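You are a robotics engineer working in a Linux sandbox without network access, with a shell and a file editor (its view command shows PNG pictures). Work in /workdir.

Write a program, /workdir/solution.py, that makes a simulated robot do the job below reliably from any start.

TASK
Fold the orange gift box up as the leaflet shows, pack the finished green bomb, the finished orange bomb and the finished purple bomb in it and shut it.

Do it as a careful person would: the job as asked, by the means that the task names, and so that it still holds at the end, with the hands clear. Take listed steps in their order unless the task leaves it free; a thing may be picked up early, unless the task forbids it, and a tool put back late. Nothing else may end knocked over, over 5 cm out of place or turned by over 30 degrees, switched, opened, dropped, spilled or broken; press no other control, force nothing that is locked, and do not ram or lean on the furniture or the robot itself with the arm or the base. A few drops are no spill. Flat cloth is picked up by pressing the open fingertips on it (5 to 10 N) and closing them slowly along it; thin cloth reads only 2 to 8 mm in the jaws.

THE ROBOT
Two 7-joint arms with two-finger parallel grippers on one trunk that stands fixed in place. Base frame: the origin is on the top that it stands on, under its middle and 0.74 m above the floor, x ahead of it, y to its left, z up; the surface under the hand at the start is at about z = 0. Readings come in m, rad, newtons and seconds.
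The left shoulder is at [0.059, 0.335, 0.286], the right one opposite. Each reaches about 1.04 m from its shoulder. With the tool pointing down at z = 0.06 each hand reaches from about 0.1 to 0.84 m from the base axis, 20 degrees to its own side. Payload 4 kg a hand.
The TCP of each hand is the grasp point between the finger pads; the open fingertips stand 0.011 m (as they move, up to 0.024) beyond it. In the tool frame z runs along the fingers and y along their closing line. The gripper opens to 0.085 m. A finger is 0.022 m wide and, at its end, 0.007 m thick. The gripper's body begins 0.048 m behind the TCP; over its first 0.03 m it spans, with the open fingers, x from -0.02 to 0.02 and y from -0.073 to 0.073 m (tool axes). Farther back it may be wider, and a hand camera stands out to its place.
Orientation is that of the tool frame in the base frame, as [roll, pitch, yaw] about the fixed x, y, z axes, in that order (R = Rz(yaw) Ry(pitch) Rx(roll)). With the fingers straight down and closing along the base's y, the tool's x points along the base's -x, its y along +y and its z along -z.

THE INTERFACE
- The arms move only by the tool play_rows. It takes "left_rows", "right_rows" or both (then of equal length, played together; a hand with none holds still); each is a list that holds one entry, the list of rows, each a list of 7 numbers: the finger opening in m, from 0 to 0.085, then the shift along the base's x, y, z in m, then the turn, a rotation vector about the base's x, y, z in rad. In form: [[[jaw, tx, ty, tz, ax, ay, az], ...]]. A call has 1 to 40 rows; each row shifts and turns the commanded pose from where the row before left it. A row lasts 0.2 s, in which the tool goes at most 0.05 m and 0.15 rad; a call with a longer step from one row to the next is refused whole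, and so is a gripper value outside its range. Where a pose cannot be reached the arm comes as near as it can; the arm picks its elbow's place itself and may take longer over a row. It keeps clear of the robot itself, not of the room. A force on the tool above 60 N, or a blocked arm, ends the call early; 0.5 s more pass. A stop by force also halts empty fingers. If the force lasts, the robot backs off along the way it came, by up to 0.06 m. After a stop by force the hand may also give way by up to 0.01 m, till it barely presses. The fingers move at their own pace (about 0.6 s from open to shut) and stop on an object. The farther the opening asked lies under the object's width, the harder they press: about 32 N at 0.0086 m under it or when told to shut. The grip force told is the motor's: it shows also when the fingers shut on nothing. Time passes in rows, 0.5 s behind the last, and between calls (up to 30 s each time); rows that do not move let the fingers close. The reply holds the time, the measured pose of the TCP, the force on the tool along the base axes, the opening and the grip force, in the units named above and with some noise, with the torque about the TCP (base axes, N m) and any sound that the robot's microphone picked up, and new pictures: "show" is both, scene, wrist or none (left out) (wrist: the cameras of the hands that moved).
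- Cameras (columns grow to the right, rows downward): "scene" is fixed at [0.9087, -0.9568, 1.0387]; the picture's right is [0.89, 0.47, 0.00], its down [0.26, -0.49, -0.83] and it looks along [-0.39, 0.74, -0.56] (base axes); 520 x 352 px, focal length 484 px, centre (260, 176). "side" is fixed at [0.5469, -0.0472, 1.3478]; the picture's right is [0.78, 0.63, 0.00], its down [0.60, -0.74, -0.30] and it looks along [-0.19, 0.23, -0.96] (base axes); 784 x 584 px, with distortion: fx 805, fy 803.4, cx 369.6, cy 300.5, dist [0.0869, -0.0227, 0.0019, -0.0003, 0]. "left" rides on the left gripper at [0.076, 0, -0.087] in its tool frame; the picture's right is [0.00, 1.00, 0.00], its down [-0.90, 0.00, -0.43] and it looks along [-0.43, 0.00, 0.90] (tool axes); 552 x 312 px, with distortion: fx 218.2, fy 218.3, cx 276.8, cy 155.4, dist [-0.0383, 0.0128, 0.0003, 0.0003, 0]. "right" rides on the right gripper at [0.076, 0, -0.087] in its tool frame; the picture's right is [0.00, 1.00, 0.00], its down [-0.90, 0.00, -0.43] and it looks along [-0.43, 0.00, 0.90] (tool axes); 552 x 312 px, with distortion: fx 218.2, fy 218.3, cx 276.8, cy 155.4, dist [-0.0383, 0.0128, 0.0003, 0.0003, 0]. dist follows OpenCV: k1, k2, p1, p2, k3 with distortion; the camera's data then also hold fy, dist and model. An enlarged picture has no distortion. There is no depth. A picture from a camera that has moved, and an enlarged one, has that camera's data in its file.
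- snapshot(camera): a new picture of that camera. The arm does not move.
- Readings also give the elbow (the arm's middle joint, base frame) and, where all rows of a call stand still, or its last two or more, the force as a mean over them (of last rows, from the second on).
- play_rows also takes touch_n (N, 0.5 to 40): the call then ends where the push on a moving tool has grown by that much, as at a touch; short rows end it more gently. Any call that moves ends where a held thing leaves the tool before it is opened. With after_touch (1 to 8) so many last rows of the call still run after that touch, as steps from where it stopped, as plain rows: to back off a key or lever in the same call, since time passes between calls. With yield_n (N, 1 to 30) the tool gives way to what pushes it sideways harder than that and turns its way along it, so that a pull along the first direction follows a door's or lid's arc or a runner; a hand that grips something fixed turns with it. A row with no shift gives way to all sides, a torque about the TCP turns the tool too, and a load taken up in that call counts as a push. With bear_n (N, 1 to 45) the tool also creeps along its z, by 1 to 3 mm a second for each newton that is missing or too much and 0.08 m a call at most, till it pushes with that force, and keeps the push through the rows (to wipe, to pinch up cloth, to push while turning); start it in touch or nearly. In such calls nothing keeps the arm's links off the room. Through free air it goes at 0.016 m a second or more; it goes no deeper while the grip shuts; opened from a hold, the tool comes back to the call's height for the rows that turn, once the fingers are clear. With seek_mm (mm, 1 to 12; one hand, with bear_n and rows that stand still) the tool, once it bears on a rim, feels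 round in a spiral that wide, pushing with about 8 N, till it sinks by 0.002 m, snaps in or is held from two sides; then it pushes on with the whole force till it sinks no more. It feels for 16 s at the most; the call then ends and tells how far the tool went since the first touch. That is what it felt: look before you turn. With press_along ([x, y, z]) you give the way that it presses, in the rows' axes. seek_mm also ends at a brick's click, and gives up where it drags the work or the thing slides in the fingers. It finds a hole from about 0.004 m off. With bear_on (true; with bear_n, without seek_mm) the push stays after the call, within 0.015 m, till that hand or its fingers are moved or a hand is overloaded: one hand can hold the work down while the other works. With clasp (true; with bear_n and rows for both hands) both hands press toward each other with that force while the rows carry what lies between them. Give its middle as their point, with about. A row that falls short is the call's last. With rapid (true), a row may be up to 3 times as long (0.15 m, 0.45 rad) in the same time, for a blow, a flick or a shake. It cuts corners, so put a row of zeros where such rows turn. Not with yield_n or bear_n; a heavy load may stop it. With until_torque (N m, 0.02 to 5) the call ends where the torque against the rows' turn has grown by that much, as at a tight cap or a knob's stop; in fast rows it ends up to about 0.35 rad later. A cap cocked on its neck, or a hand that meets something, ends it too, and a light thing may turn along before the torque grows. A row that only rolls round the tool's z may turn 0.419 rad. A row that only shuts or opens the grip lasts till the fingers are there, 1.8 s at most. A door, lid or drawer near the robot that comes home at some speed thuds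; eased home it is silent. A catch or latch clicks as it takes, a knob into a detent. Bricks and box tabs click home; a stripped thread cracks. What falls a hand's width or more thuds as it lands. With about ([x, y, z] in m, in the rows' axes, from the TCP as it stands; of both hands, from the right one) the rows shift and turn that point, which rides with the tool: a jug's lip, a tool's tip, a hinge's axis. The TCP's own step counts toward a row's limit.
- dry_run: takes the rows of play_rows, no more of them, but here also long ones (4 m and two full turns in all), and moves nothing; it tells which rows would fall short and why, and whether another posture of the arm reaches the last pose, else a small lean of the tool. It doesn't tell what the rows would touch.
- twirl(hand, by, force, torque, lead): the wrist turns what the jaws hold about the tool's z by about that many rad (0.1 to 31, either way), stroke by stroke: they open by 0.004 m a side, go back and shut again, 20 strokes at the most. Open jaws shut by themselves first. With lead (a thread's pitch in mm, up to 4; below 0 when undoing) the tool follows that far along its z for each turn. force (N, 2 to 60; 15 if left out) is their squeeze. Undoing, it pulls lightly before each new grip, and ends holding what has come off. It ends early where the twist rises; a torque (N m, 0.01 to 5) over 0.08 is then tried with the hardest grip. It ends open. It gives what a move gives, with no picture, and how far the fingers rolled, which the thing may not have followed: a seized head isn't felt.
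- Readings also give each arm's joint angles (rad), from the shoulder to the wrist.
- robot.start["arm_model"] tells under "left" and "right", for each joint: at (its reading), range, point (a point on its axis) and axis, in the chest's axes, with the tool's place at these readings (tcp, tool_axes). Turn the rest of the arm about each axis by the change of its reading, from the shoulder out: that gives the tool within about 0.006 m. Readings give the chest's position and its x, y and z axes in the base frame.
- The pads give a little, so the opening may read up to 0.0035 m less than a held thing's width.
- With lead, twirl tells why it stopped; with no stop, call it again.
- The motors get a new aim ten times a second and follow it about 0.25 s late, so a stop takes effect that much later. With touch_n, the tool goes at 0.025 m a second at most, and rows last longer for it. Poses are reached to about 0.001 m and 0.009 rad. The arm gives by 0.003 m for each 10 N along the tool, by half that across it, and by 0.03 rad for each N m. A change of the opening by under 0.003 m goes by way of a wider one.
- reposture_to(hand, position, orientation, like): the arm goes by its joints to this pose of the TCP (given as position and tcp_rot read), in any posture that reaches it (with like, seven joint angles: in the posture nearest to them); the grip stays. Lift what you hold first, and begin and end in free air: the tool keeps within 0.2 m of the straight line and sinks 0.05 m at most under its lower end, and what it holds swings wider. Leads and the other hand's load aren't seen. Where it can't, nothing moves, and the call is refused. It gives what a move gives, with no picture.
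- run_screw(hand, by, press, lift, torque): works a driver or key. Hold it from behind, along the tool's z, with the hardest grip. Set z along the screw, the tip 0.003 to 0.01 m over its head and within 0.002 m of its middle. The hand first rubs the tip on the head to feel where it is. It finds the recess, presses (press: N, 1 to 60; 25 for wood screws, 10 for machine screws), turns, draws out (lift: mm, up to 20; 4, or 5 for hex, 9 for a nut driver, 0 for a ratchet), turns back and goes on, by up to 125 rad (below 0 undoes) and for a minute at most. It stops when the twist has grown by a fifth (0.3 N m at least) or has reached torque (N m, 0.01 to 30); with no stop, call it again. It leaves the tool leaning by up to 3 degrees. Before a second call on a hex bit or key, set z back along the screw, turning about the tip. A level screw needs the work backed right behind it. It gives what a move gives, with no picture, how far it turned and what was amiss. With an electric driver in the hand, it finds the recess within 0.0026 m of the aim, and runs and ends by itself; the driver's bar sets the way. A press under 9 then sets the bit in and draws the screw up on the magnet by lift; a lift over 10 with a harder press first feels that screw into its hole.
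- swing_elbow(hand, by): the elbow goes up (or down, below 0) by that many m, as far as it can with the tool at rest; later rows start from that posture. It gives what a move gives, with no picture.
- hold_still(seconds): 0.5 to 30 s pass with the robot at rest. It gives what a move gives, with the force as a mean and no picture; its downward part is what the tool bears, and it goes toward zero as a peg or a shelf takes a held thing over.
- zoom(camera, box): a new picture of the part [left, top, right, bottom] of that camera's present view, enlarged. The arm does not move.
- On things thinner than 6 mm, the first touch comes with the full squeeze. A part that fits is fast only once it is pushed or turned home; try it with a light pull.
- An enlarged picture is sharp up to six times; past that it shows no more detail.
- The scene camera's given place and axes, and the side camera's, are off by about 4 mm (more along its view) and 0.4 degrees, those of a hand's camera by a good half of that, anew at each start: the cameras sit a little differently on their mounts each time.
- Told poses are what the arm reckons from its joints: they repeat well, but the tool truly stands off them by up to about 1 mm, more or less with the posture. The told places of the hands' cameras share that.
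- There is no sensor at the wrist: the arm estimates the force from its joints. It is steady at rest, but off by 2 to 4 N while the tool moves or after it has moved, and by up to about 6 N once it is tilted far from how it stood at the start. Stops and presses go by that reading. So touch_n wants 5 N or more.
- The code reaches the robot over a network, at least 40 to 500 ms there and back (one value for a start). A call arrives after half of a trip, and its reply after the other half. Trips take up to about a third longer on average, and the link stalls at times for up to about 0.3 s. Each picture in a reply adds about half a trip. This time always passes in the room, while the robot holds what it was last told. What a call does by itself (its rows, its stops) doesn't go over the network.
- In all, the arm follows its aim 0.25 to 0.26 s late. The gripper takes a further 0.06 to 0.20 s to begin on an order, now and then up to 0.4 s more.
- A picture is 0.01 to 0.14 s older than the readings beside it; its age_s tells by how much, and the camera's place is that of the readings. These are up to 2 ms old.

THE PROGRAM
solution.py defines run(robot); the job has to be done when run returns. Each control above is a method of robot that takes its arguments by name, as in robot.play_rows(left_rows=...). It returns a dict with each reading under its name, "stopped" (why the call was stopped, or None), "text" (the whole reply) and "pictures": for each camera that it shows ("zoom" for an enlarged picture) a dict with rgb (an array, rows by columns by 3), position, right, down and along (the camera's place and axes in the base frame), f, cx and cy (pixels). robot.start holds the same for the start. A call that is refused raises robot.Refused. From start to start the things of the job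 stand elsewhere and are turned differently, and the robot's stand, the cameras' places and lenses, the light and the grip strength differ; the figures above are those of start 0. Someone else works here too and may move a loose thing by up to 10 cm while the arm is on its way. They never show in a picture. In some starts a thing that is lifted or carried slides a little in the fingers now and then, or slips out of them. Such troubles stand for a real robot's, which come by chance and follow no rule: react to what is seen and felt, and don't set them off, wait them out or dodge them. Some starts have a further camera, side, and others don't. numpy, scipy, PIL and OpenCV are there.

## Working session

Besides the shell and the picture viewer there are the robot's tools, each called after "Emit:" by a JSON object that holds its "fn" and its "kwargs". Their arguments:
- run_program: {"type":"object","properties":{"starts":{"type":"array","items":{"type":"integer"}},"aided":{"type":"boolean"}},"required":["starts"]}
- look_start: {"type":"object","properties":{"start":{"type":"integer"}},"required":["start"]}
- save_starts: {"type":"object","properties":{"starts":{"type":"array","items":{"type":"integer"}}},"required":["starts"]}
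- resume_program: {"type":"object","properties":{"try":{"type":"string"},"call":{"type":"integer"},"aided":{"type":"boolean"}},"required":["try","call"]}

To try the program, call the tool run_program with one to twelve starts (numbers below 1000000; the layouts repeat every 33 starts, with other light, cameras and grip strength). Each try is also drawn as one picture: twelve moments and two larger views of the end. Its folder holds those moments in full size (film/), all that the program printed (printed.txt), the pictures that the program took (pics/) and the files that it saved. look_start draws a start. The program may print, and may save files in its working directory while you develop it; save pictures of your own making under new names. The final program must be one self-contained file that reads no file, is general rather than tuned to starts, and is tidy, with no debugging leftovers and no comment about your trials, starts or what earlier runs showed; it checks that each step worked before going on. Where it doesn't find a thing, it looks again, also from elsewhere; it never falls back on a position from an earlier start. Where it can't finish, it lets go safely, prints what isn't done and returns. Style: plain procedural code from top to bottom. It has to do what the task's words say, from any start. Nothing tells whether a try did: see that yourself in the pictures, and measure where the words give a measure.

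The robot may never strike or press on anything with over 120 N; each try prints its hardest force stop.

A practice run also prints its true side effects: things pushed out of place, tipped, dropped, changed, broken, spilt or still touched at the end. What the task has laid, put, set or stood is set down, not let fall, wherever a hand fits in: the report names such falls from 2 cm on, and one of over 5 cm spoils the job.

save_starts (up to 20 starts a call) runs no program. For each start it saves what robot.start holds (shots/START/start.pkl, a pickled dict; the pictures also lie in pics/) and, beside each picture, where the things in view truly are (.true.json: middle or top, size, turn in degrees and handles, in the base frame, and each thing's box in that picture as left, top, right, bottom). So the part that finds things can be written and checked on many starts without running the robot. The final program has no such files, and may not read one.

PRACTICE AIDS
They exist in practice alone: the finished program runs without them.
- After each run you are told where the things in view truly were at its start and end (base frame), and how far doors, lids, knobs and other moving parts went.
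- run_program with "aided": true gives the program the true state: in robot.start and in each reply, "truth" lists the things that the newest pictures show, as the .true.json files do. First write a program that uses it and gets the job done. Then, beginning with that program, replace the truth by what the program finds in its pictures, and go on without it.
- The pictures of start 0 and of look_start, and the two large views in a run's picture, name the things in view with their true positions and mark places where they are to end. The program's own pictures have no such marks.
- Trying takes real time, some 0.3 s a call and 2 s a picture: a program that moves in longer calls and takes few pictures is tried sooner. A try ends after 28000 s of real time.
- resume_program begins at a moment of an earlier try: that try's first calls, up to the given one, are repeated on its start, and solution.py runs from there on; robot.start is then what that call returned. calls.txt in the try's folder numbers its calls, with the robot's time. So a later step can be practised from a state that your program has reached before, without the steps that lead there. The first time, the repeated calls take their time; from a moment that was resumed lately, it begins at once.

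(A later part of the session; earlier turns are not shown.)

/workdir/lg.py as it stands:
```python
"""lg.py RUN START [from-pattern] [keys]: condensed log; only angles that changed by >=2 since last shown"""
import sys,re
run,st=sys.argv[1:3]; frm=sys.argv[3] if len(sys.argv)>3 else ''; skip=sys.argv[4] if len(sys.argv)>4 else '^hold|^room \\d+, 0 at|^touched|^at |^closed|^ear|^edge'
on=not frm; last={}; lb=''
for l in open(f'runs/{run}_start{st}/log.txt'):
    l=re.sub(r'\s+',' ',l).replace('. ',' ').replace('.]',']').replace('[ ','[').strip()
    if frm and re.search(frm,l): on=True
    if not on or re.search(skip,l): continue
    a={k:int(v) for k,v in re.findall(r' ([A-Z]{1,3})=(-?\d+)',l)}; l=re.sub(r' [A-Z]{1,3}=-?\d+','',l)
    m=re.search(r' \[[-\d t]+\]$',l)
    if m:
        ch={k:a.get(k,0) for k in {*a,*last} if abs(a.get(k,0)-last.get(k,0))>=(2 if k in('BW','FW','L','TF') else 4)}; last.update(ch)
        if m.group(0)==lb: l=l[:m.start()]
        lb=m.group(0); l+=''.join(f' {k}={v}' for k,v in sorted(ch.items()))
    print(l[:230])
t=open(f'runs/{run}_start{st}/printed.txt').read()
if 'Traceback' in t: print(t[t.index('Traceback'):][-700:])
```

```bash
cd /workdir; cat mock2.py; cat world.py; cat src/a_core.py
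```

```text
"""kinematic test of the whole flow on true layouts with noisy pushes: mock2.py N..."""
import sys,time,world,glob
src=open('mock.py').read()
exec(open('solution.py').read())
exec(src[src.index('class Mock'):src.index('def dbg_look')])
def dbg_look(*a): pass
rng=np.random.default_rng(int(__import__('os').environ.get('SEED',0))); OUT=[]; WORST={}; STAGE=['']
def log(*a): OUT.append(' '.join(' '.join(map(str,a)).split()))
def survey():
    keep=S.last,dict(S.aim); world.setup(globals(),N); S.last,S.aim=keep
    S.board=S.things[1][0]; S.leaflet=S.things[2][0] if len(S.things)>2 else disc(0,0,-1000); S.angles={}; S.hoped={}; note_things()
def follow(v,reach=0): S.angles={**S.angles,**S.hoped}; S.hoped={}; return True
def seek_bomb(v,c,near): return near,(0 if in_box(near) else .7)
def take_view(h): pass
def seek_orange_in_box(v): return None
DROP_BEFORE=0
_pb=push_blank
def push_blank(hand,axes,spot,normal,boxes):
    _pb(hand,axes,spot,normal,boxes); d=offset(boxes[-1],boxes[0]); L=apart(boxes[-1],boxes[0])
    S.box=boxes[0]+d*[*[1-abs(rng.normal(0,.1))]*2,1.05-abs(rng.normal(0,.2))]+rng.normal(0,1,3)*[1,1,.3]*(1+.04*L)
    c=card_room(S.box[None],card_points([S.angles]))[0]
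    if c<-3: log('  TOUCH %.0f'%c)
_rows=Mock.play_rows
def rows(s,**k):
    if S.table is not None:
      for h in HANDS:
        p,ax=s.p[h][0].copy(),s.p[h][1]
        for r in (k.get(h+'_rows') or [[]])[0]:
            p=p+r[1:4]; ax=Rotation.from_rotvec(r[4:]).as_matrix()@ax
            m=reach_margin(h,1000*p,ax[:,2],ax[:,0]); b=hand_balls(1000*p,ax); c=clearance(*b.T,HAND_BALLS[:,3],[t for t in S.things if t[1]>100]+ROBOT_PARTS)
            f=sys._getframe(1); names=[]
            while f: names.append(f.f_code.co_name); f=f.f_back
            who='<'.join([n for n in names if n not in('call','play','move','touch')][:2])
            for tag,v in(('reach',m),('hit',c)):
                if v<WORST.get((tag,who),(0,))[0]: WORST[tag,who]=round(float(v)),h[0],(1000*p).round()
    return _rows(s,**k)
Mock.play_rows=rows
for N in map(int,sys.argv[1:]):
    OUT.clear(); WORST.clear(); S.table=None; t=time.time(); print('==== layout',N,end=' '); run(Mock())
    s=''
    for l in OUT:
        if l.startswith('room'): s+='\n  '+l.replace('. ',' ').replace('.]',']')+' '
        elif l.startswith('pushed'): s+='p'+(l[9:].split(']')[0].replace('. ',' ')+']' if __import__('os').environ.get('V') else '')
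        elif l.startswith('carried'): s+='c'
        elif l.startswith('=='): s+=' '+l.split()[1][:5]+'-'+l.split()[-2][:4]
        elif 'TOUCH' in l or 'FAILED' in l or l.startswith(("grip","back wall")): s+=' ('+l+')'
    print(s[1:]); print('  cpu %.0f clock %.0f'%(time.time()-t,S.last['clock']),*['\n  ! %s %s %s'%(*k,v) for k,v in WORST.items()],flush=True)
"""true layouts for offline planning"""
import json,glob,numpy as np
def loadG():
    G={}; exec(''.join(open(f).read() for f in sorted(glob.glob('src/[a-y]_*.py'))),G)
    for k in 'dbg dbg_note dbg_stop dbg_view dbg_look log'.split(): G[k]=lambda *a,**k:None
    return G
TAB={int(k):v for k,v in json.load(open('tables.json')).items()}
TAB.update({2:[0,432,-660],23:[0,476,-404],28:[-45,372,-505],29:[-45,372,-505],18:[0,730,-500],30:[0,730,-520]})
def truth(s):
    d={}
    for f in glob.glob(f'shots/{s}/pics/*.true.json'):
        for t in json.load(open(f))['things']: d[t['name']]=t
    return d
def setup(G,s):
    S=G['S']; d=truth(s); X,Y=G['MAP_X'],G['MAP_Y']; cos,sin=G['cos'],G['sin']
    def rect(cx,cy,a,hu,hv): return (abs((X-cx)*cos(a)+(Y-cy)*sin(a))<hu)&(abs(-(X-cx)*sin(a)+(Y-cy)*cos(a))<hv)
    a,e,v0=TAB[s][:3]; a=round(a/45)*45; u,v=e-400,v0+550
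    S.table=-G['distance_from'](rect(u*cos(a)-v*sin(a),u*sin(a)+v*cos(a),a,400,550))
    B={c:1000*np.array(d[f'finished {c} bomb']['centre']) for c in('green','orange','purple')}; S.bombs=B; w=B['purple']-B['green']
    S.things=[(np.min([G['disc'](*p[:2],30) for p in B.values()],0),74),(G['distance_from'](rect(*B['orange'][:2],G['angle_of'](*w[:2]),140,60)),13)]
    if s in(18,30): cx,cy,a={18:(571,-46,-104),30:(568,135,-94)}[s]; S.things.append((G['distance_from'](rect(cx,cy,a,215,90)),280))
    b=d['orange gift box']; S.box=np.array([1000*b['centre'][0],1000*b['centre'][1],b['yaw']])
    for h in G['HANDS']: S.aim[h]=G['ready'](1)
    S.last={h+k:v for h in G['HANDS'] for k,v in(('_position',[0,0,0]),('_tcp_rot',[0,0,0]),('_finger_gap',0))}
import re
from functools import partial
from types import SimpleNamespace

import cv2
import numpy as np
from scipy import ndimage, optimize
from scipy.spatial.transform import Rotation

HANDS, SIDES = ('left', 'right'), (1, -1)
SHOULDER = {'left': np.array([60., 330., 286.]), 'right': np.array([60., -330., 286.])}
UPPER_ARM, FOREARM, WRIST_BACK = 421., 314., 309.5
BOMB_RADIUS, BOARD_HEIGHT = 25.5, 12.
BOMB_TILTS = (62, 110)  # a fallen bomb rests on its cup's side, or on the cup's rim and the ball
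CRUISE = 300.  # the TCP's height at which a hand and its load pass over the open lid

# The robot, its latest readings, the hands' commanded poses and what is known of the scene.
S = SimpleNamespace(robot=None, last=None, aim={}, holder=None, clicked=False, regrips=0, rehearsal=None, too_tight=[], out_of_reach=[],
                    box=None, angles={}, hoped={}, mounts={}, bombs={}, table=None, board=None, leaflet=None, things=[])


class Failed(Exception):
    """A step could not be done."""


# ---------------------------------------------------------------- geometry (mm and degrees)

def sin(a):
    return np.sin(np.radians(a))


def cos(a):
    return np.cos(np.radians(a))


def angle_of(x, y):
    return np.degrees(np.arctan2(y, x))


def wrap(a):
    return (a + 180) % 360 - 180


def turn(x=0., y=0., z=0.):
    return cv2.Rodrigues(np.radians([x, y, z]))[0]


def pointing_down(yaw):
    return np.array([[cos(yaw), sin(yaw), 0], [sin(yaw), -cos(yaw), 0], [0, 0, -1.]])


def to_world(points, box=None):
    x, y, yaw = S.box if box is None else box
    return np.asarray(points, float) @ turn(z=yaw).T + [x, y, 0]


def to_box(points, box=None):
    x, y, yaw = S.box if box is None else box
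    return (np.asarray(points, float) - [x, y, 0]) @ turn(z=yaw)


def angle(crease):
    return S.angles.get(crease, 0)


def tip_length(gap):
    """How far the fingertips stand beyond the TCP."""
    return 24 - np.sqrt(57 ** 2 - 5 ** 2) + np.sqrt(57 ** 2 - (gap / 2 - 5) ** 2)


def world_pose(point, axes, gap=0., x=0., y=0.):
    """The pose (TCP, axes, opening) that puts the point (x, y) of the fingertips' plane at `point`."""
    return np.asarray(point, float) - axes @ [x, y, tip_length(gap)], axes, gap


def at(side, X, Y, Z, yaw=-90, lean=0, fwd=0, gap=0, x=0, y=0):
    """A pose in the box's frame, mirrored for side -1; the hand leans outward by `lean` and to the front by `fwd`."""
    axes = turn(z=S.box[2]) @ turn(y=side * lean) @ turn(x=fwd) @ pointing_down(yaw if side > 0 else 180 - yaw)
    return world_pose(to_world([side * X, Y, Z]), axes, gap, x, side * y)


def ready(side):
    """Where a hand waits and has the box in view: as nearly abreast of it as there is room for."""
    def swung(by):
        place, axes, gap = at(side, 200, -50, 230, yaw=-20, lean=20, gap=85)
        return to_world(turn(z=-side * by) @ to_box(place)), turn(z=-side * by) @ axes, gap

    if S.rehearsal is not None:
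        return ()
    return max(map(swung, (0, 12, -12, 24, 36, -24, 48, 60, -40, 72, -56, 84)),
               key=lambda pose: min(hand_room(arm(side), np.array([pose[0], high(pose)[0]]), pose[1], S.things + ROBOT_PARTS).min(), pose[0][0] - 150, 10))


def backed(pose, distance):
    """The pose drawn back along the fingers."""
    return pose[0] - distance * pose[1][:, 2], pose[1], pose[2]


def shifted(pose, dx=0., dy=0., dz=0., gap=None):
    return pose[0] + [dx, dy, dz], pose[1], pose[2] if gap is None else gap


def high(pose):
    return shifted(pose, dz=max(CRUISE - pose[0][2], 0))


# ---------------------------------------------------------------- motion

def call(control, **arguments):
    try:
        S.last = control(**arguments)
    except S.robot.Refused as why:
        raise Failed(str(why)) from None
    S.clicked |= 'click' in S.last['text']
    dbg_note(S.last)


def measured(hand):
    axes = Rotation.from_euler('xyz', S.last[hand + '_tcp_rot']).as_matrix()
    return 1000 * np.array(S.last[hand + '_position']), axes, 1000 * S.last[hand + '_finger_gap']


def tip(hand):
    """Where the fingertips' middle is, in the box's frame."""
    place, axes, gap = measured(hand)
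    return to_box(place + axes[:, 2] * tip_length(gap))


def force(hand):
    return np.array(S.last[hand + '_contact_force']) @ turn(z=S.box[2])


def sync(hand):
    place, axes, gap = measured(hand)
    S.aim[hand] = place, axes, S.aim[hand][2] if hand in S.aim else min(max(gap, 0), 85)


def split(hand, pose):
    """A pose's tilt (a rotation vector) and yaw, the yaw unwound as the wrist has to hold it."""
    place, axes, _ = pose
    yaw = angle_of(axes[0, 0] - axes[1, 1], axes[1, 0] + axes[0, 1])
    reach = place - WRIST_BACK * axes[:, 2] - SHOULDER[hand]
    outward = angle_of(reach[0], reach[1])
    tilt = Rotation.from_matrix(axes @ pointing_down(yaw).T).as_rotvec(degrees=True)
    return tilt, outward + wrap(yaw - outward)


def rows_for(keys, step):
    """Rows that take the hands through keys: dicts of hand -> pose, with 'rows' for a least number of rows."""
    hands = [hand for hand in HANDS if any(hand in key for key in keys)]
    rows, owners = {hand: [] for hand in hands}, []
    now = {hand: S.aim[hand] for hand in hands}
    for index, key in enumerate(keys):
        count, ends = key.get('rows', 1), {}
        for hand in hands:
            a, b = now[hand], key.get(hand, now[hand])
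            (tilt_a, yaw_a), (tilt_b, yaw_b) = split(hand, a), split(hand, b)
            ends[hand] = a, b, tilt_a, tilt_b, yaw_a, yaw_b
            swing = np.linalg.norm(tilt_b - tilt_a) + abs(yaw_b - yaw_a)
            count = max(count, int(np.ceil(max(np.linalg.norm(b[0] - a[0]) / key.get('step', step), swing / 8) - 1e-6)))
        for hand in hands:
            a, b, tilt_a, tilt_b, yaw_a, yaw_b = ends[hand]
            before = a[1]
            for t in np.arange(1, count + 1) / count:
                axes = turn(*(tilt_a + t * (tilt_b - tilt_a))) @ pointing_down(yaw_a + t * (yaw_b - yaw_a))
                gap = np.clip(a[2] + t * (b[2] - a[2]), 0, 85)
                spin = Rotation.from_matrix(axes @ before.T).as_rotvec()
                rows[hand].append([float(v) for v in (gap / 1000, *(b[0] - a[0]) / count / 1000, *spin)])
                before = axes
            now[hand] = b
        owners += [index] * count
    return rows, now, owners


def unwound(keys):
    """The keys, with a way up over the lid and down again wherever a wrist has to turn far in free air."""
    now, safe = dict(S.aim), []
    for key in keys:
        far = [hand for hand in HANDS if hand in key and 90 < min(now[hand][0][2], key[hand][0][2]) < CRUISE - 1
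               and abs(split(hand, key[hand])[1] - split(hand, now[hand])[1]) > 185]
        safe += [{hand: high(poses[hand]) for hand in far} for poses in (now, key) if far] + [key]
        now.update(key)
    return safe


def play(keys, step=40, carrying=False, roughly=False, **options):
    """Move through the keys. Returns whether a touch (or the loss of what is carried) ended the move; fails on other stops.

    Rows are relative, so their errors add up; in free air the reckoning is set right by the readings."""
    if S.rehearsal is not None:
        S.rehearsal += keys
        return False
    keys = unwound(keys)
    rows, ends, owners = rows_for(keys, step)
    for first in range(0, len(owners), 40):
        call(S.robot.play_rows, **{hand + '_rows': [rows[hand][first:first + 40]] for hand in rows}, **options)
        why = S.last['stopped'] or ('a pose is out of reach' if 'short by' in S.last['text'] else None)
        if not why:
            continue
        dbg_stop(why)
        for hand in rows:
            sync(hand)
        if roughly and not S.last['stopped']:
            return False
        if 'held thing' in why and not carrying:
            row = re.search(r'row (\d+)', why)
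            done = owners[min(first + (int(row.group(1)) - 1 if row else 0), len(owners) - 1)]
            goals = {hand: pose for key in keys[:done + 1] for hand, pose in key.items() if hand in HANDS}
            return play([{**keys[done], **goals}] + keys[done + 1:], step, False, roughly, **options)
        if 'held thing' in why or 'changed by' in why:
            return True
        raise Failed(why)
    S.aim.update(ends)
    for hand in rows:
        if ends[hand][0][2] > 110 and np.linalg.norm(measured(hand)[0] - ends[hand][0]) > 1.5:
            sync(hand)
    return False


def move(hand, poses, **options):
    """Move one hand through poses; a pair (pose, n) takes n rows at least."""
    return play([{hand: p[0], 'rows': p[1]} if len(p) == 2 else {hand: p} for p in poses], **options)


def untwist(hand):
    """Bring an empty hand's arm back to its plain posture if the upper arm has twisted, as that lets the elbow swing out."""
    joints = S.last[hand + '_joint angles']
    if abs(joints[2]) < 0.9 or S.last[hand + '_grip_force'] > 1.5 and measured(hand)[2] > 40:
        return
    move(hand, [shifted(S.aim[hand], dz=max(CRUISE + 50 - S.aim[hand][0][2], 0))], roughly=True)
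    place, axes, _ = measured(hand)
    heading = angle_of(*(place - WRIST_BACK * axes[:, 2] - SHOULDER[hand])[:2])
    first, last = np.radians([heading, split(hand, S.aim[hand])[1] - heading]) * -np.sign(SHOULDER[hand][1])
    try:
        call(S.robot.reposture_to, hand=hand, position=list(S.last[hand + '_position']), orientation=list(S.last[hand + '_tcp_rot']),
             like=[float(a) for a in (first, 0, 0, joints[3], 0, abs(joints[5]), last)])
    except Failed as why:
        dbg_log('untwist refused', hand, why)
        return
    dbg_log('untwisted', hand, np.degrees(joints), np.degrees(S.last[hand + '_joint angles']))
    sync(hand)


def travel(goals):
    """Bring hands to their poses, over the top of all that stands on the table and in a bow round the trunk."""
    def midway(hand):
        a, b = high(S.aim[hand]), high(goals[hand])
        (tilt_a, yaw_a), (tilt_b, yaw_b), (x, y, z) = split(hand, a), split(hand, b), (a[0] + b[0]) / 2
        return np.array([max(x, 300 - 0.3 * abs(y)), y, z]), turn(*(tilt_a + tilt_b) / 2) @ pointing_down((yaw_a + yaw_b) / 2), b[2]

    if S.rehearsal is not None:
        return
    far = [hand for hand in goals if np.linalg.norm((goals[hand][0] - S.aim[hand][0])[:2]) > 50]
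    for hand in far:
        untwist(hand)
    if far:
        play([{hand: high(S.aim[hand]) for hand in far}, {hand: midway(hand) for hand in far}, {hand: high(goals[hand]) for hand in far}], roughly=True)
    if any(not np.allclose(a, b, atol=slack) for hand in goals for a, b, slack in zip(goals[hand], S.aim[hand], (3, 0.02, 0.1))):
        play([goals])


def wait(seconds):
    if S.rehearsal is None:
        call(S.robot.hold_still, seconds=seconds)


def raise_elbow(hand):
    """Swing an elbow that has drifted toward the other arm back up."""
    tcp, axes, _ = measured(hand)
    drift = 1000 * np.array(S.last[hand + '_elbow']) - elbow_for(hand, tcp - WRIST_BACK * axes[:, 2])
    if drift[1] * np.sign(SHOULDER[hand][1]) < -40:
        call(S.robot.swing_elbow, hand=hand, by=0.1)
        dbg_log('elbow', drift, 1000 * np.array(S.last[hand + '_elbow']) - elbow_for(hand, tcp - WRIST_BACK * axes[:, 2]), S.last['text'][:150])


def touch(hand, pose, newtons=6):
    """Creep toward the pose until something is felt; tells whether it was."""
    return move(hand, [pose], step=2, touch_n=newtons)


def hold_down(hand, pose, way, newtons=35):
    """Come by way of some poses, press the card onto the table and keep pressing while the other hand works."""
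    move(hand, way + [backed(pose, 16)])
    if S.rehearsal is not None:
        S.rehearsal += [{'pressed': pose[0] + pose[1] @ [0, y * pose[2] / 2, 24]} for y in (1, -1)]
        return
    raise_elbow(hand)
    if not touch(hand, backed(pose, -12)):
        raise Failed('the card was not felt under the hand')
    still = [[S.aim[hand][2] / 1000] + [0.] * 6] * 6
    call(S.robot.play_rows, **{hand + '_rows': [still]}, bear_n=newtons, bear_on=True, press_along=[0, 0, -1])
    sync(hand)
    S.holder = hand, way
    dbg('hold', hand)


def let_go():
    """Take the pressing hand off the card and back the way it came."""
    if S.holder:
        (hand, way), S.holder = S.holder, None
        move(hand, [(shifted(S.aim[hand], dz=28), 4)])
        sync(hand)
        move(hand, way[::-1] + [ready(1 if hand == arm(1) else -1)])
        sync(hand)


def begin(robot):
    S.robot, S.last, S.aim = robot, robot.start, {}
    for hand in HANDS:
        sync(hand)


def arm(side):
    """The hand on that side of the box."""
    return HANDS[0 if side * sin(S.box[2]) > 0 else 1]


def other(hand):
    return HANDS[hand == 'left']


def go_home():
    """Bring each hand in front of its shoulder, with the elbow up and the wrist in the middle of its range."""
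    for hand in sorted(HANDS, key=lambda hand: abs(measured(hand)[0][1] - SHOULDER[hand][1])):
        for x, y, z in ((0.38, 1, 0.32), (0.38, 1.4, 0.38), (0.45, 0.8, 0.42)):
            try:
                call(S.robot.reposture_to, hand=hand, position=[x, y * SHOULDER[hand][1] / 1000, z], orientation=[np.pi, 0., 0.],
                     like=[0., 0.1, 0., 1.65, 0., 1.4, 0.])
                break
            except Failed as why:
                dbg_log('home refused', hand, why)
                continue
        sync(hand)
```

```bash
cd /workdir; python3 lg.py 064 157 | cut -c1-170 | head -60; python3 lg.py 065 190 | cut -c1-170 | head -50
```

```text
#8 survey 0.96 t=31 err[-0.4 -1.3 -0.1] [([0.3, 2.3, -2.6, -0.9, 0.2, -1.4]), ([0.1, 0.3, -2.6, 2.3, -0.3, -1.2])]
green [414 87 37.5] 0.63
purple [374 262 37.5] 0.67
orange [395 172 37.5] 0.70
room -42, 9 at [250 -203 52] [168 -54 68]
pushed to [148.3 -33.7 80.2] r [227 -63 131] F[2 -2 -0] g0 [144 -34 79]
#10 look 0.96 t=63 err[-0.1 -1.2 0.2]
pushed to [157.6 38.4 98.5] l [-164 -84 129] F[-2 2 4] g0 [164 31 94]
#12 look 0.98 t=88 err[0.2 -0.9 0.3]
pushed to [170.6 -26.2 79.7] r [165 -84 131] F[-1 -1 1] g0 [175 -16 84]
#14 look 0.97 t=112 err[-0.1 -0.2 -0.1]
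pushed to [189.4 -144.5 84.9] r [164 84 132] F[-2 0 0] g0 [184 -106 84]
#16 look 0.97 t=138 err[-1 -0.8 -0.2]
pushed to [174.7 -169.9 81.3] r [261 30 131] F[-1 -0 -2] g0 [180 -147 82]
#18 look 0.95 t=163 err[-0.8 -0.3 0.2]
pushed to [221.5 -191.3 61.6] r [188 67 131] F[-0 -1 1] g0 [219 -184 61]
#20 look 0.97 t=189 err[0.6 -0.5 -0.3]
pushed to [241.6 -203.7 49.6] l [189 65 130] F[-1 -1 1] g0 [238 -204 49]
#22 look 0.97 t=210 err[0.3 -0.8 0.5]
#24 look 0.96 t=217 err[0.1 -1.1 0.5]
front crease -1 1
#25 look 0.93 t=224 err[-0.8 -2.1 0.5]
lifted r [-41 -137 0] F[-2 1 3] g0 [238 -204 50] FW=20
#27 look 0.95 t=259 err[-0.7 -0.9 -0.2]/20
== creasing the front wall [238 -203 50]
room -2, 9 at [250 -208 52.5]
#29 look 0.96 t=267 err[-0.6 -1.1 -0.2]
#30 look 0.95 t=274 err[-0.6 -0.2 -0.2]
#32 look 0.93 t=292 err[0.1 -0.3 -0.2]/29/7/7
== creasing the back wall [237 -205 50 t7] BW=7 FW=29
room -2, 4 at [250 -226 48]
#34 look 0.93 t=300 err[0.2 -0.2 -0.2]
#35 look 0.91 t=307 err[-0.8 -1.1 -0.3]/7
#37 look 0.91 t=325 err[0.2 -0.4 -0.2]/29/7/7
== creasing the back wall
room -2, 4 at [250 -226 48]
#39 look 0.95 t=332 err[0.1 -0.5 -0.2]
#40 look 0.91 t=340 err[-0.9 -1.4 -0.3]/7
#42 look 0.92 t=358 err[-0.9 -1 -0.2]/30/8/8
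== creasing the back wall [238 -205 50 t8]
room -2, 4 at [250 -226 48]
#44 look 0.93 t=365 err[-0.9 -0.9 -0.2]
#45 look 0.94 t=372 err[-1.7 -1.4 -0.3]/8
#47 look 0.94 t=390 err[-0.5 -0.2 -0.2]/30/8/8
== creasing the back wall [238 -206 50 t8]
end
clock 409.9 {'green': array([338., 54., 38]), 'orange': array([393., 125., 38]), 'purple': array([447., 197., 38])}
#8 survey 0.96 t=32 err[-0.3 0.5 -0.4] [([1 , 1.5, 3 , -1.3, -1 , 0.5]), ([0.2, 1.4, 1.3, -0.4, 0.5, 0.6])]
green [415 87 37.5] 0.64
purple [376 263 37.5] 0.68
orange [396 173 37.5] 0.71
room -41, 15 at [290 -220 56.5] [168 -54 68]
pushed to [156 -39.2 75.5] r [228 -63 131] F[1 -1 1] g0 [155 -39 74]
#10 look 0.95 t=64 err[-0.3 0.4 -0.7]
pushed to [180.3 -52.4 62.3] r [188 67 131] F[0 -0 1] g0 [175 -57 62]
#12 look 0.96 t=88 err[-0.2 -0.1 0.3]
pushed to [134.7 -14.8 83.8] r [187 -64 131] F[0 -1 0] g0 [127 -10 77]
#14 look 0.97 t=115 err[-0.6 0.4 -0 ]
pushed to [134.8 14.7 83.6] l [-164 -85 130] F[-0 1 0] g0 [136 11 82]
#16 look 0.97 t=137 err[0.3 1.1 0.2]
pushed to [144.7 51.5 92.6] l [-164 -83 130] F[1 2 -1] g0 [140 50 92]
#18 look 0.96 t=162 err[0.3 0.8 -0.2]
pushed to [144.1 -5.8 77.2] r [165 -85 129] F[0 1 0] g0 [153 4 83]
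#20 look 0.97 t=188 err[0.1 1.4 -0.2]
pushed to [162.3 61.3 97.4] l [-163 -84 130] F[0 1 -2] g0 [162 58 95]
#22 look 0.96 t=213 err[0.3 0.5 0.3]
pushed to [190.1 67 106.4] l [-187 65 130] F[-1 1 -2] g0 [186 72 107]
#24 look 0.97 t=238 err[0.3 1 -0.6]
pushed to [182.7 69.1 104.2] l [-227 -64 130] F[-0 1 -1] g0 [183 70 105]
#26 look 0.96 t=261 err[0.1 0.6 -0.2]
pushed to [162.9 56.7 99.5] l [-79 -136 130] F[0 2 -2] g0 [163 59 100]
#28 look 0.96 t=283 err[-0 1.1 0.2]
pushed to [176 -13.6 80.9] r [164 -83 130] F[-0 -1 1] g0 [176 -10 84]
#30 look 0.98 t=309 err[-0.2 0.7 0.2]
pushed to [183.1 65.2 103.5] l [-166 -83 130] F[0 1 -1] g0 [191 61 99]
#32 look 0.95 t=336 err[0.3 1.1 -0.2]
pushed to [208.9 68 105.9] l [-188 65 131] F[-0 2 -3] g0 [206 71 106]
#34 look 0.97 t=361 err[0.2 0.7 -0.3]
pushed to [199.5 -33.2 87.7] r [162 -83 131] F[0 -1 0] g0 [212 -15 93]
#36 look 0.96 t=389 err[0.2 0.7 -0.6]
pushed to [245.5 -139.1 93.3] r [162 84 131] F[-0 -3 1] g0 [236 -110 93]
#38 look 0.97 t=417 err[0.3 0.3 -0.6]
pushed to [220.2 -192.5 88.6] r [261 -29 128] F[-2 -1 1] g0 [228 -173 90]
#40 look 0.93 t=444 err[0.3 0.4 -0.1]
pushed to [231 -198.1 83.3] l [163 -84 130] F[-0 1 -2] g0 [227 -196 84]
#42 look 1.00 t=464 err[0.5 0.6 0.3]
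pushed to [281.4 -226.4 55.7] l [228 64 130] F[-2 2 -2] g0 [268 -237 56]
#44 look 0.99 t=488 err[0.4 -0.7 -0.5]
pushed to [263.4 -241.7 59.8] l [109 246 130] F[-1 1 -2] g0 [266 -241 59]
#46 look 0.99 t=506 err[0.5 -0.1 -0 ]
pushed to [263.4 -244 60.9] l [174 179 130] F[-3 0 -2] g0 [264 -242 60]
#48 look 0.98 t=523 err[1.2 -0.4 0 ]
pushed to [219 -191.8 89.5] l [228 -61 130] F[0 2 -2] g0 [215 -196 78]
#50 look 0.96 t=548 err[0 0.2 0.2]
pushed to [258.8 -232.5 57.3] l [188 66 131] F[-2 2 -2] g0 [253 -233 57]
#52 look 0.92 t=572 err[0.7 -0.1 -0.5]
pushed to [231.6 -198.9 73.9] l [228 -64 131] F[-2 2 -2] g0 [227 -201 71]
```

```bash
cd /workdir; cat src/b_model.py src/c_see.py src/d_fold.py; cat src/dev.py watch.py
```

```text
# ---------------------------------------------------------------- the box's shape

HALF_CARD = 1.25


def make_panels():
    """The blank's panels: name -> (parent, a point on the crease, the crease's axis, outline), as the blank lies flat.

    The floor's own angle is its tilt off the table, which it has while the creased back wall lies flat."""
    def both(points):
        return points + [(-x, y) for x, y in points[::-1]]

    panels = {
        'floor': (None, (0, 51), (-1, 0), both([(107, -51), (107, 51)])),
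        'front': ('floor', (0, -51), (-1, 0), both([(104, -119.4), (104, -51)])),
        'back': ('floor', (0, 51), (1, 0), both([(104, 51), (104, 119.2)])),
        'lid': ('back', (0, 119.2), (1, 0), both([(98.5, 119.2), (98.5, 218.1)])),
        'tuck': ('lid', (0, 218.1), (1, 0), both([(93, 218.1), (93, 260), (87.2, 275.8), (72, 282.4)]))}
    ear = [(104, 54), (151.3, 54), (151.3, 101), (129, 116.6), (104, 116.6)]
    wing = [(96.3, 124), (104, 124.5), (126.5, 132.5), (145, 148.5), (157.3, 169), (157.3, 193), (99, 214), (96.3, 214)]
    for side in (1, -1):
        for name, parent, crease, outline in (
                (('ear', side, 1), 'back', 104, ear),
                (('ear', side, -1), 'front', 104, [(x, -y) for x, y in ear]),
                (('wing', side), 'lid', 96.3, wing),
                (('outer', side), 'floor', 107, [(107, -52), (175.5, -52), (175.5, 52), (107, 52)]),
                (('top', side), ('outer', side), 175.5, [(175.5, -49), (181.4, -49), (181.4, 49), (175.5, 49)]),
                (('inner', side), ('top', side), 181.4, [(181.4, -48.4), (248.8, -45.4), (248.8, 45.4), (181.4, 48.4)])):
            panels[name] = parent, (side * crease, 0), (0, -side), [(side * x, y) for x, y in outline]
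    return panels


PANELS = make_panels()


def frames(angles):
    """Each panel's axes and shift from the flat blank to the box's frame, with the creases at these angles."""
    placed = {None: (np.eye(3), np.array([0, 0, HALF_CARD]))}
    for name, (parent, point, axis, _) in PANELS.items():
        axes, shift = placed[parent]
        if angles.get(name):
            bend, point = turn(*np.multiply(axis, angles[name])), np.array([*point, 0.])
            axes, shift = axes @ bend, shift + axes @ (point - bend @ point)
        placed[name] = axes, shift
    return np.array([placed[name][0] for name in PANELS]), np.array([placed[name][1] for name in PANELS])


def folded(angles):
    """Each panel's outline in the box's frame."""
    return {name: np.array(PANELS[name][3]) @ axes[:, :2].T + shift for name, axes, shift in zip(PANELS, *frames(angles))}


def hangs_on(panel, crease):
    return panel is not None and (panel == crease or hangs_on(PANELS[panel][0], crease))


def along_outline(outline, spacing):
    """Points along a closed outline, and the direction of the edge at each."""
    points, directions = [], []
    for a, b in zip(outline, np.roll(outline, -1, 0)):
        length = np.linalg.norm(b - a)
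        count = max(round(length / spacing), 1)
        points.append(a + (np.arange(count)[:, None] + 0.5) / count * (b - a))
        directions.append(np.tile((b - a) / length, (count, 1)))
    return np.concatenate(points), np.concatenate(directions)


def placed_at(points, boxes):
    """Points of the box's frame in the base frame, for many poses of the box at once."""
    c, s = cos(boxes[:, 2:]), sin(boxes[:, 2:])
    X, Y = points[:, 0], points[:, 1]
    return boxes[:, :1] + c * X - s * Y, boxes[:, 1:2] + s * X + c * Y


# ---------------------------------------------------------------- maps of the table

CELL = 4.
MAP_X, MAP_Y = np.meshgrid(np.arange(-300, 800, CELL), np.arange(-850, 850, CELL), indexing='ij')


def on_map(values, x, y):
    i = np.clip(np.rint((x - MAP_X[0, 0]) / CELL).astype(int), 0, MAP_X.shape[0] - 1)
    j = np.clip(np.rint((y - MAP_Y[0, 0]) / CELL).astype(int), 0, MAP_X.shape[1] - 1)
    return values[i, j]


def distance_from(region):
    """Each cell's distance from a region, below zero inside it."""
    return CELL * (ndimage.distance_transform_edt(~region) - ndimage.distance_transform_edt(region))


def disc(x, y, radius):
    return np.hypot(MAP_X - x, MAP_Y - y) - radius


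# The trunk, its foot and the arms' bases, each with what lies behind it, as a map of distances and a height.
ROBOT_PARTS = [(np.hypot(np.maximum(MAP_X - x, 0), abs(MAP_Y) - y) - radius, height)
               for x, y, radius, height in ((0, 0, 28, 1000), (40, 0, 35, 70), (60, 330, 55, 400))]


# ---------------------------------------------------------------- folding
# In these steps `side` is the side of the box that the working hand comes from; the other hand holds the box.

def lift_edge(hand, edge, length, squeeze):
    """Crease a flat flap by pressing a fingertip against its end and raising it, first a little and then far.

    edge(r, z) is the pose with the finger's side r from the crease and z over the table."""
    move(hand, [edge(length + 8, 100), edge(length + 8, 30), edge(length + 8, 10)])
    level = np.clip(tip(hand)[2], -2.5, 2) if touch(hand, edge(length + 8, -6)) else -3
    dbg('touched', hand)
    r, path = length - squeeze, []
    for top, rest in ((14, 4), (46, 16)):
        arc = [edge(r * cos(a), level + r * sin(a)) for a in range(2, top + 1, 2)]
        path += [(edge(length + 6, level - 1.5), 2), (edge(r, level - 1.5), 5), (edge(r, level + 1), 2)] + arc + [(arc[-1], 8)]
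        path += arc[-2:rest // 2 - 2:-1] + [(edge(length + 8, level + r * sin(rest)), 6), edge(length + 8, level + 3)]
    move(hand, path)
    dbg('lifted', hand)


def front_edge(side, camera, r, z):
    """The finger against the front wall's end, with the hand's camera to the front (1) or to the back (-1)."""
    return at(side, 40, -51 - r, z, -90 * camera, fwd=1.5, x=-11 * camera)


def hold_back_wall(side):
    hand, pose = arm(-side), at(-side, -30, 100, 0, yaw=0, lean=30)
    hold_down(hand, pose, [shifted(pose, dz=100)])


def crease_front_wall(side, camera, squeeze):
    edge = partial(front_edge, side, camera)
    lift_edge(arm(side), edge, 68, squeeze)
    move(arm(side), [edge(76, 100), ready(side)])


def crease_back_wall(side, camera):
    """Curl the floor up by the front wall while the back wall is held down."""
    def curl(floor):
        wall, overlap = 18 + 1.25 * floor, np.interp(floor, [0, 20], [16, 22])
        return edge(102 * cos(floor) - 102 + 66 * cos(wall), max(102 * sin(floor) + 68 * sin(wall) - overlap, 4))

    edge = partial(front_edge, side, camera)
    path = [curl(a) for a in range(0, 58, 3)]
    move(arm(side), [edge(80, 100), edge(80, 20), edge(76, 4)] + path + [(path[-1], 5)] + path[:6:-2] + [edge(75, 100), ready(side)])


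def hold_side_flap(side, X, lean, swung):
    """Press the other hand's side flap down, X off the middle; the hand leans outward and is swung toward the front."""
    axes = turn(z=side * swung) @ at(-side, 0, 0, 0, 0, lean)[1]
    pose = world_pose(to_world([-side * X, 0, 0]), axes, 72)
    hold_down(arm(-side), pose, [shifted(pose, dz=130)], 42)


def behind_wall(wing, camera, X, Y, Z, back=0):
    """The finger behind the back wall on the side `wing`, with the hand's camera inward (1) or outward (-1)."""
    return at(wing, X, Y, Z, 90 + 90 * camera, 10, -back, y=-7 * camera)


def stand_back_wall(side, wing, camera):
    """Swing the back wall and the lid up by the root of a wing of the lid."""
    def push(a):
        return pose(110, 51 + 164 * cos(a), 160 * sin(a) - 24) if a <= 80 else pose(110, 52 + 136 * cos(a), 2 + 136 * sin(a))

    pose = partial(behind_wall, wing, camera)
    travel({arm(side): pose(115, 222, 190)})
    move(arm(side), [pose(115, 222, 190), pose(110, 226, 130), pose(110, 226, 16)]
         + [push(a) for a in range(14, 123, 4)] + [push(a) for a in range(114, 49, -8)] + [pose(112, 222, 110)])
    dbg('stood', arm(side))


def fold_back_wall(side, wing, camera, top):
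    """Fold the back wall far over, so that it springs back to upright."""
    def push(a):
        return pose(50, 52 + 52 * cos(a), 2 + 52 * sin(a), np.interp(a, [110, 150], [20, 10]))

    hand, pose = arm(side), partial(behind_wall, wing, camera)
    under = [pose(60, 215, 30), pose(50, 150, 35, 5), pose(50, 100, 45, 15)]
    travel({hand: pose(112, 222, 110)})
    move(hand, [pose(112, 222, 110), pose(112, 222, 30), under[0]]
         + [(stop, 5) for stop in under[1:] + [push(90)]] + [push(a) for a in [*range(95, 131, 5), *np.linspace(132, top, 10)]])
    wait(22)
    dbg('held', hand)
    move(hand, [push(a) for a in np.arange(top - 3, 89, -6)] + under[:0:-1] + [pose(60, 170, 130), pose(60, 170, 260)])
    travel({hand: ready(side)})


def fold_front_wall(side, camera, lean, top):
    """Fold the front wall far over. Where the wall faces the trunk, the hand works on its far half, with the camera to the back."""
    def pose(Y, Z, fwd=0):
        return at(side, 30 if camera > 0 else -55, Y, Z, -90 * camera, lean, fwd, x=-11 * camera)

    def push(a):
        along, height = (52 * cos(a), 2 + 52 * sin(a)) if a > 90 else (65 * cos(a), max(68 * sin(a) - 16, 4))
        return pose(-52 - along, height, np.interp(a, [40, 90, 150], [0, 0, 12] if camera > 0 else [0, 12, 27]))

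    hand = arm(side)
    move(hand, [pose(-132, 130), pose(-132, 40), pose(-132, 4)] + [push(a) for a in [*range(12, 139, 6), *np.linspace(140, top, 7)]])
    wait(22)
    dbg('held', hand)
    move(hand, [push(a) for a in np.arange(top, 60, -12)] + [pose(-100 if camera > 0 else -120, 130), ready(side)])


def hold_floor(side, X=20, gap=66, lean=0):
    """Reach into the box from the front with the other hand and press its floor down, X off the middle."""
    pose = at(-side, X, 3, 0, lean=lean, fwd=16, gap=gap)
    hold_down(arm(-side), pose, [at(-side, X + 20, -80, 170, fwd=16, gap=gap), backed(pose, 100)], 42)


def fold_ear(side, end, top):
    """Sweep the ear of the back (end 1) or front (end -1) wall into the box and press it over.

    The fingertip pushes near the ear's foot, so that the wall is not tipped, and the hand lies low to pass the lid's wing."""
    def pose(X, Y, a=0):
        fwd = np.interp(a, [20, 110], [-5, 22] if end > 0 else [5, 0])
        yaw = np.interp(a, [100, 150], [-90, -110]) if end > 0 else -90
        return at(side, X, end * Y, np.interp(a, [60, 110], [13, 15]), yaw, np.interp(a, [60, 110], [55, 50]), fwd)

    def push(a):
        along, off = np.interp(a, [0, 30, 80, 150], [36, 36, 32, 36]), 11 * abs(cos(a)) + 4.5 * abs(sin(a)) + 1.25
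        return pose(104 + along * cos(a) + off * sin(a), 51 - along * sin(a) + off * cos(a), a)

    hand = arm(side)
    move(hand, [pose(178, 20), pose(175, 104), pose(137, 104), (pose(137, 75), 2)] + [push(a) for a in np.linspace(0, top, 15)])
    wait(6)
    dbg('ear', hand)
    move(hand, [push(a) for a in np.linspace(top - 15, 80, 5)] + [pose(178, 20, 60)])


def fold_ears(side, tops):
    """Fold the ears of one side; tops maps an ear's end to the angle that it is pressed over to."""
    hand, beside = arm(side), at(side, 190, -10, 110, lean=50, fwd=10)
    move(hand, [beside])
    for end, top in tops.items():
        fold_ear(side, end, top)
    move(hand, [beside, ready(side)])


def square_front_wall(side):
    """Push the front wall in until its ears stand on the floor."""
    def pose(X, Y, Z):
        return at(side, X, Y, Z, lean=50, fwd=12)

    move(arm(side), [pose(170, -70, 110), pose(135, -95, 50), pose(92, -85, 50), (pose(92, -61, 50), 6), (pose(92, -61, 50), 5),
                     (pose(92, -85, 50), 5), pose(170, -85, 110), ready(side)])


def square_back_wall(side, to):
    """Set the back wall to this angle by pinching the lid's wing."""
    def pose(back, Z, gap):
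        return at(side, 132 + 0.27 * (Z - 124), 51 + Z * cos(back) - (Z - 68) * sin(angle('lid')), Z, yaw=0, lean=15, fwd=to - 90, gap=gap)

    now = min(max(angle('back') + 5, 65), to)
    move(arm(side), [at(side, 190, 10, 220, yaw=0, lean=15, gap=85), pose(now, 200, 85), pose(now, 124, 85), (pose(to, 124, 0), 12),
                     (pose(to, 124, 0), 6), (pose(to, 124, 30), 8), pose(to, 200, 40), at(side, 190, 10, 220, yaw=0, lean=15), ready(side)])


def crease_side(side, squeeze):
    def edge(r, z):
        return at(side, 107 + r, -22, z, 180, lean=-1.5, x=11)

    lift_edge(arm(side), edge, 141.5, squeeze)
    move(arm(side), [edge(155, 130), ready(side)])


def roll_side(side, sprung):
    """Stand a creased side flap up (or catch one that has sprung out again) and roll its inner wall over the ears."""
    def rolling(roll, out=0, up=0):
        """The inner finger bears on the inner wall; from 90 degrees on the outer one backs the outer wall."""
        d = np.interp(roll, [0, 90, 150, 180], [42, 44, 44, 35])
        X = 107 - 5.9 * sin(roll / 2) - d * sin(roll) + 1.25 * cos(roll)
        Z = 69.75 + 5.9 * cos(roll / 2) + d * cos(roll) + 1.25 * sin(roll)
        lean = np.interp(roll, [0, 30, 80, 145, 165], [0, 0, 28, 8, 0])
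        corner = np.interp(roll + lean, [0, 45, 70, 90, 110], [13, 11, 7, 4, 0])
        gap = np.interp(roll, [0, 40, 80], [0, 70, 76]) if roll <= 80 else (108.5 + np.interp(roll, [80, 120], [10, 0]) - X) / cos(lean)
        return at(side, X + out, -10, Z + up, lean=lean, gap=gap, y=gap / 2 + corner)

    hand, S.clicked = arm(side), False
    if sprung:
        move(hand, [rolling(90, 70, 90), rolling(90, 70, 3), (rolling(90, 0, 5), 10)])
    else:
        move(hand, [at(side, 270, -10, 130), at(side, 270, -10, 10)]
             + [at(side, 107 + 137 * cos(a), -10, max(137 * sin(a) - 22, 6), y=13) for a in range(8, 89, 4)])
        dbg('edge', hand)
        move(hand, [rolling(a) for a in range(10, 81, 10)])
    for rolls in (range(90, 121, 10), range(130, 151, 5), range(155, 166, 5)):
        move(hand, [rolling(a) for a in rolls])
    dbg('rolled', hand)


def straddle_side(side):
    move(arm(side), [at(side, 104, -10, 130, gap=40), at(side, 100, -10, 33, gap=40)])


def seat_tab(side):
    """Pinch a rolled side wall, ever lower, and draw it down until its tab clicks into the slot; then press its top."""
    hand = arm(side)
    for Z in (33, 23, 14):
        move(hand, [(at(side, 104, -10, Z, gap=14), 3), (at(side, 104, -10, Z), 8)])
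        move(hand, [(at(side, 104, -10, Z - 9), 5)])
        dbg('down', hand)
        if S.clicked and S.rehearsal is None:
            break
    move(hand, [(at(side, 104, -10, Z - 9, gap=20), 3), at(side, 104, -10, 86, gap=20), (at(side, 102, -10, 82), 3), (at(side, 102, -10, 66), 8)])
    dbg('pressed', hand)
    move(hand, [(at(side, 102, -10, 86), 2), at(side, 104, -10, 110), at(side, 150, -50, 160), ready(side)])


def fold_wing(side, top):
    """Sweep a wing of the lid forward and press it over, so that it stays turned inward."""
    def pose(X, Y):
        return at(side, X, Y, 112, lean=52, fwd=10)

    def push(a):
        along, off = 47, 11 * abs(cos(a)) + 4.5 * abs(sin(a)) + 1.25
        return pose(96.3 + along * cos(a) + off * sin(a), 51 - along * sin(a) + off * cos(a))

    hand = arm(side)
    move(hand, [pose(200, 0), pose(195, 95), pose(150, 95)] + [push(a) for a in np.linspace(-20, top, 16)])
    wait(5)
    move(hand, [push(a) for a in np.arange(top - 13, 70, -13)] + [pose(200, -10), ready(side)])


def crease_tuck(side, back=58, forward=35):
    """Pinch the tuck and bend it forward while the lid goes back."""
    def grip(share, gap=0., s=14):
        lid, a = -back * share, forward * share
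        axes = turn(z=S.box[2]) @ turn(x=a) @ turn(y=side * 15) @ pointing_down(0 if side > 0 else 180)
        return world_pose(to_world([side * 42, 51 - 98.9 * sin(lid) - s * sin(a), 69.45 + 98.9 * cos(lid) + s * cos(a)]), axes, gap)

    hand, aside = arm(side), at(side, 200, -10, 270, yaw=0, lean=15)
    move(hand, [aside, grip(0, 50, 85), grip(0, 50), (grip(0), 5)])
    move(hand, [grip(share) for share in np.linspace(0.05, 1, 20)])
    wait(12)
    dbg('bent', hand)
    move(hand, [grip(share) for share in np.linspace(0.95, 0.5, 8)] + [(grip(0.5, 50), 4), grip(0.5, 50, 85), aside, ready(side)])
# ---- development only
import builtins
np.set_printoptions(precision=1,suppress=True,linewidth=200)
_log=open('log.txt','w'); T={}; ONLY=[]; CAM={}
def log(*a): builtins.print(*a,file=_log); _log.flush()
def dbg_note(r):
    for l in (r.get('text') or '').split('\n'):
        if 'click' in l or 'thud' in l or 'crack' in l: log('  SOUND',l[:200])
    t=r.get('truth')
    if t:
        if isinstance(t,dict): t=t.get('things',t)
        for x in t: T[x['name'].replace('orange gift box ','')]=x
    return r
def dbg_stop(why):
    if ('changed by' not in why and ('held thing' not in why or S.bombs and A().get('TF',0)>30)) or 'other arm' in why: log('  STOP',why[:200], [l for l in S.last['text'].split('\n') if 'short' in l][0][:300] if 'reach' in why else '')
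def A(): return {''.join(w[0] for w in k.split()).upper():v['now'] for k,v in T.items() if 'now' in v and (not ONLY or ''.join(w[0] for w in k.split()).upper() in ONLY)}
def brief():
    if 'orange gift box' not in T: return ''
    b=T['orange gift box']
    return f"[{b['centre'][0]*1000:.0f} {b['centre'][1]*1000:.0f} {b['yaw']:.0f}"+(f" t{b['tilt']}" if b['tilt'] else '')+'] '+' '.join(f'{k}={v:.0f}' for k,v in sorted(A().items()) if abs(v)>1.5)
def dbg(t,h=None,q=False):
    if S.rehearsal is not None: return
    s=''
    if h:
        s=f"{h[0]} {tip(h).round(0)} F{force(h).round(0)} g{measured(h)[2]:.0f}".replace('. ',' ').replace('.]',']')
        if q: s+=' q'+str(np.degrees(S.last[h+'_joint angles']).round().astype(int))
    log(t,' '.join(s.split()),brief())
def true_box():
    t=T['orange gift box']; S.box=np.array([t['centre'][0]*1000,t['centre'][1]*1000,t['yaw']],float)
def dbg_all():
    r=dbg_note(S.robot.snapshot(camera='side')); CAM['side']=r['pictures']['side']
def dbg_look(X=0,Y=0,Z=60,half=200,cam='scene'):
    if cam not in CAM: CAM[cam]=(S.robot.start.get('pictures') or {}).get(cam) or S.robot.snapshot(camera=cam)['pictures'][cam]
    c=CAM[cam]; P=to_world([X,Y,Z])/1000-c['position']; z=P@c['along']
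    u=c['cx']+c['f']*(P@c['right'])/z; v=c['cy']+c['f']*(P@c['down'])/z
    H,W=c['rgb'].shape[:2]; a=half/1000*c['f']/z; b=a*H/W
    dbg_note(S.robot.zoom(camera=cam,box=[int(max(0,u-a)),int(max(0,v-b)),int(min(W,u+a)),int(min(H,v+b))]))
def dbg_view(*a,**k): pass
def dbg_save(n): pass
LOCAL=False
def dbg_quiet():
    if not LOCAL: S.robot.zoom(camera='left',box=[270,0,280,6])
# ---- development: compares what is seen with the truth, records pictures
import pickle
TNAMES={'front':'front wall','back':'back wall','lid':'lid','tuck':'tuck flap'}
for _s,_n in((1,'right'),(-1,'left')):
    TNAMES.update({('ear',_s,1):_n+' back ear',('ear',_s,-1):_n+' front ear',('wing',_s):_n+' lid wing',('outer',_s):_n+' outer wall',('top',_s):_n+' wall top',('inner',_s):_n+' inner wall'})
SHOTS=[]
def short(n): return n[:2].upper() if isinstance(n,str) else n[0][0].upper()+''.join('+' if k>0 else '-' for k in n[1:])
def true_state():
    if 'orange gift box' not in T: return None
    t=T['orange gift box']
    return dict(box=np.array([t['centre'][0]*1000,t['centre'][1]*1000,t['yaw']],float),tilt=t['tilt'],angles={k:T[n]['now'] for k,n in TNAMES.items() if n in T},
        bombs={c:1000*np.array(T[f'finished {c} bomb']['centre']) for c in('green','orange','purple') if f'finished {c} bomb' in T})
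def dbg_log(*a): log(' ',*a)
def dbg_snap(r): return dbg_note(r)
def dbg_shot(hand,shot):
    p=dict(shot); p['rgb']=cv2.imencode('.png',np.asarray(p['rgb']))[1]
    with open('shots.pkl','ab') as f: pickle.dump(dict(hand=hand,pic=p,last={k:v for k,v in S.last.items() if k not in('pictures','truth')},truth=true_state(),
        box=S.box,angles=dict(S.angles),hoped=dict(S.hoped),mounts=dict(S.mounts),bombs=dict(S.bombs),holder=bool(S.holder)),f)
    SHOTS.append(hand)
def dbg_seen(tag,met,hoped=()):
    t=true_state(); s=f'  #{len(SHOTS)} {tag} {met:.2f} t={S.last["clock"]:.0f}'
    if t:
        e=S.box-t['box']-[*(turn(z=t['box'][2])@[0,-51*(1-cos(t['tilt'])),0])[:2],0]; e[2]=wrap(e[2]); ta={**t['angles'],'floor':t['tilt']}
        s+=f' err{e} '+' '.join('%s=%.0f/%.0f'%(short(k),angle(k),ta.get(k,np.nan)) for k in hoped)
    else: s+=f' {S.box} '+' '.join('%s=%.0f'%(short(k),angle(k)) for k in hoped)
    if tag=='survey': s+=str([np.r_[m[:3],10*m[3:]] for m in S.mounts.values()]).replace('array','')
    log(s)
def dbg_bomb(colour,centre,fit):
    t=true_state(); log(f'  #{len(SHOTS)} bomb {colour} {fit:.2f}',centre,'err',centre-t['bombs'][colour] if t and centre is not None and colour in t['bombs'] else '')
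def dbg_end():
    dbg('end'); t=true_state(); log('clock',S.last['clock'],t and {c:to_box(p,t['box']).round() for c,p in t['bombs'].items()})
    if S.box is not None: dbg_look(0,0,50,170); dbg_quiet()
DROP=[]
def dbg_drop(colour,hand,carry_to):
    if not DROP:
        DROP.append(('green','orange','purple','orange')[int(S.last['clock'])%4] if S.last['clock']<DROP_BEFORE else None)
    if DROP[0]==colour:
        DROP[0]=None; log('TEST DROP',colour)
        move(hand,[shifted(S.aim[hand],*(turn(z=S.box[2])@[0,14,0]))]); move(hand,[(shifted(S.aim[hand],gap=60),4)]); carry_to([(S.aim[hand],2)],25)
DROP_BEFORE=1330
class CutOff(BaseException): pass
_note=dbg_note
def dbg_note(r):
    if r.get('clock',0)>1800 and not T.get('cut'): T['cut']={}; T['cut']={'x':1}; raise CutOff
    return _note(r)
_run=run
def run(robot):
    try: _run(robot)
    except CutOff: log('CUT OFF'); print('cut off')
```

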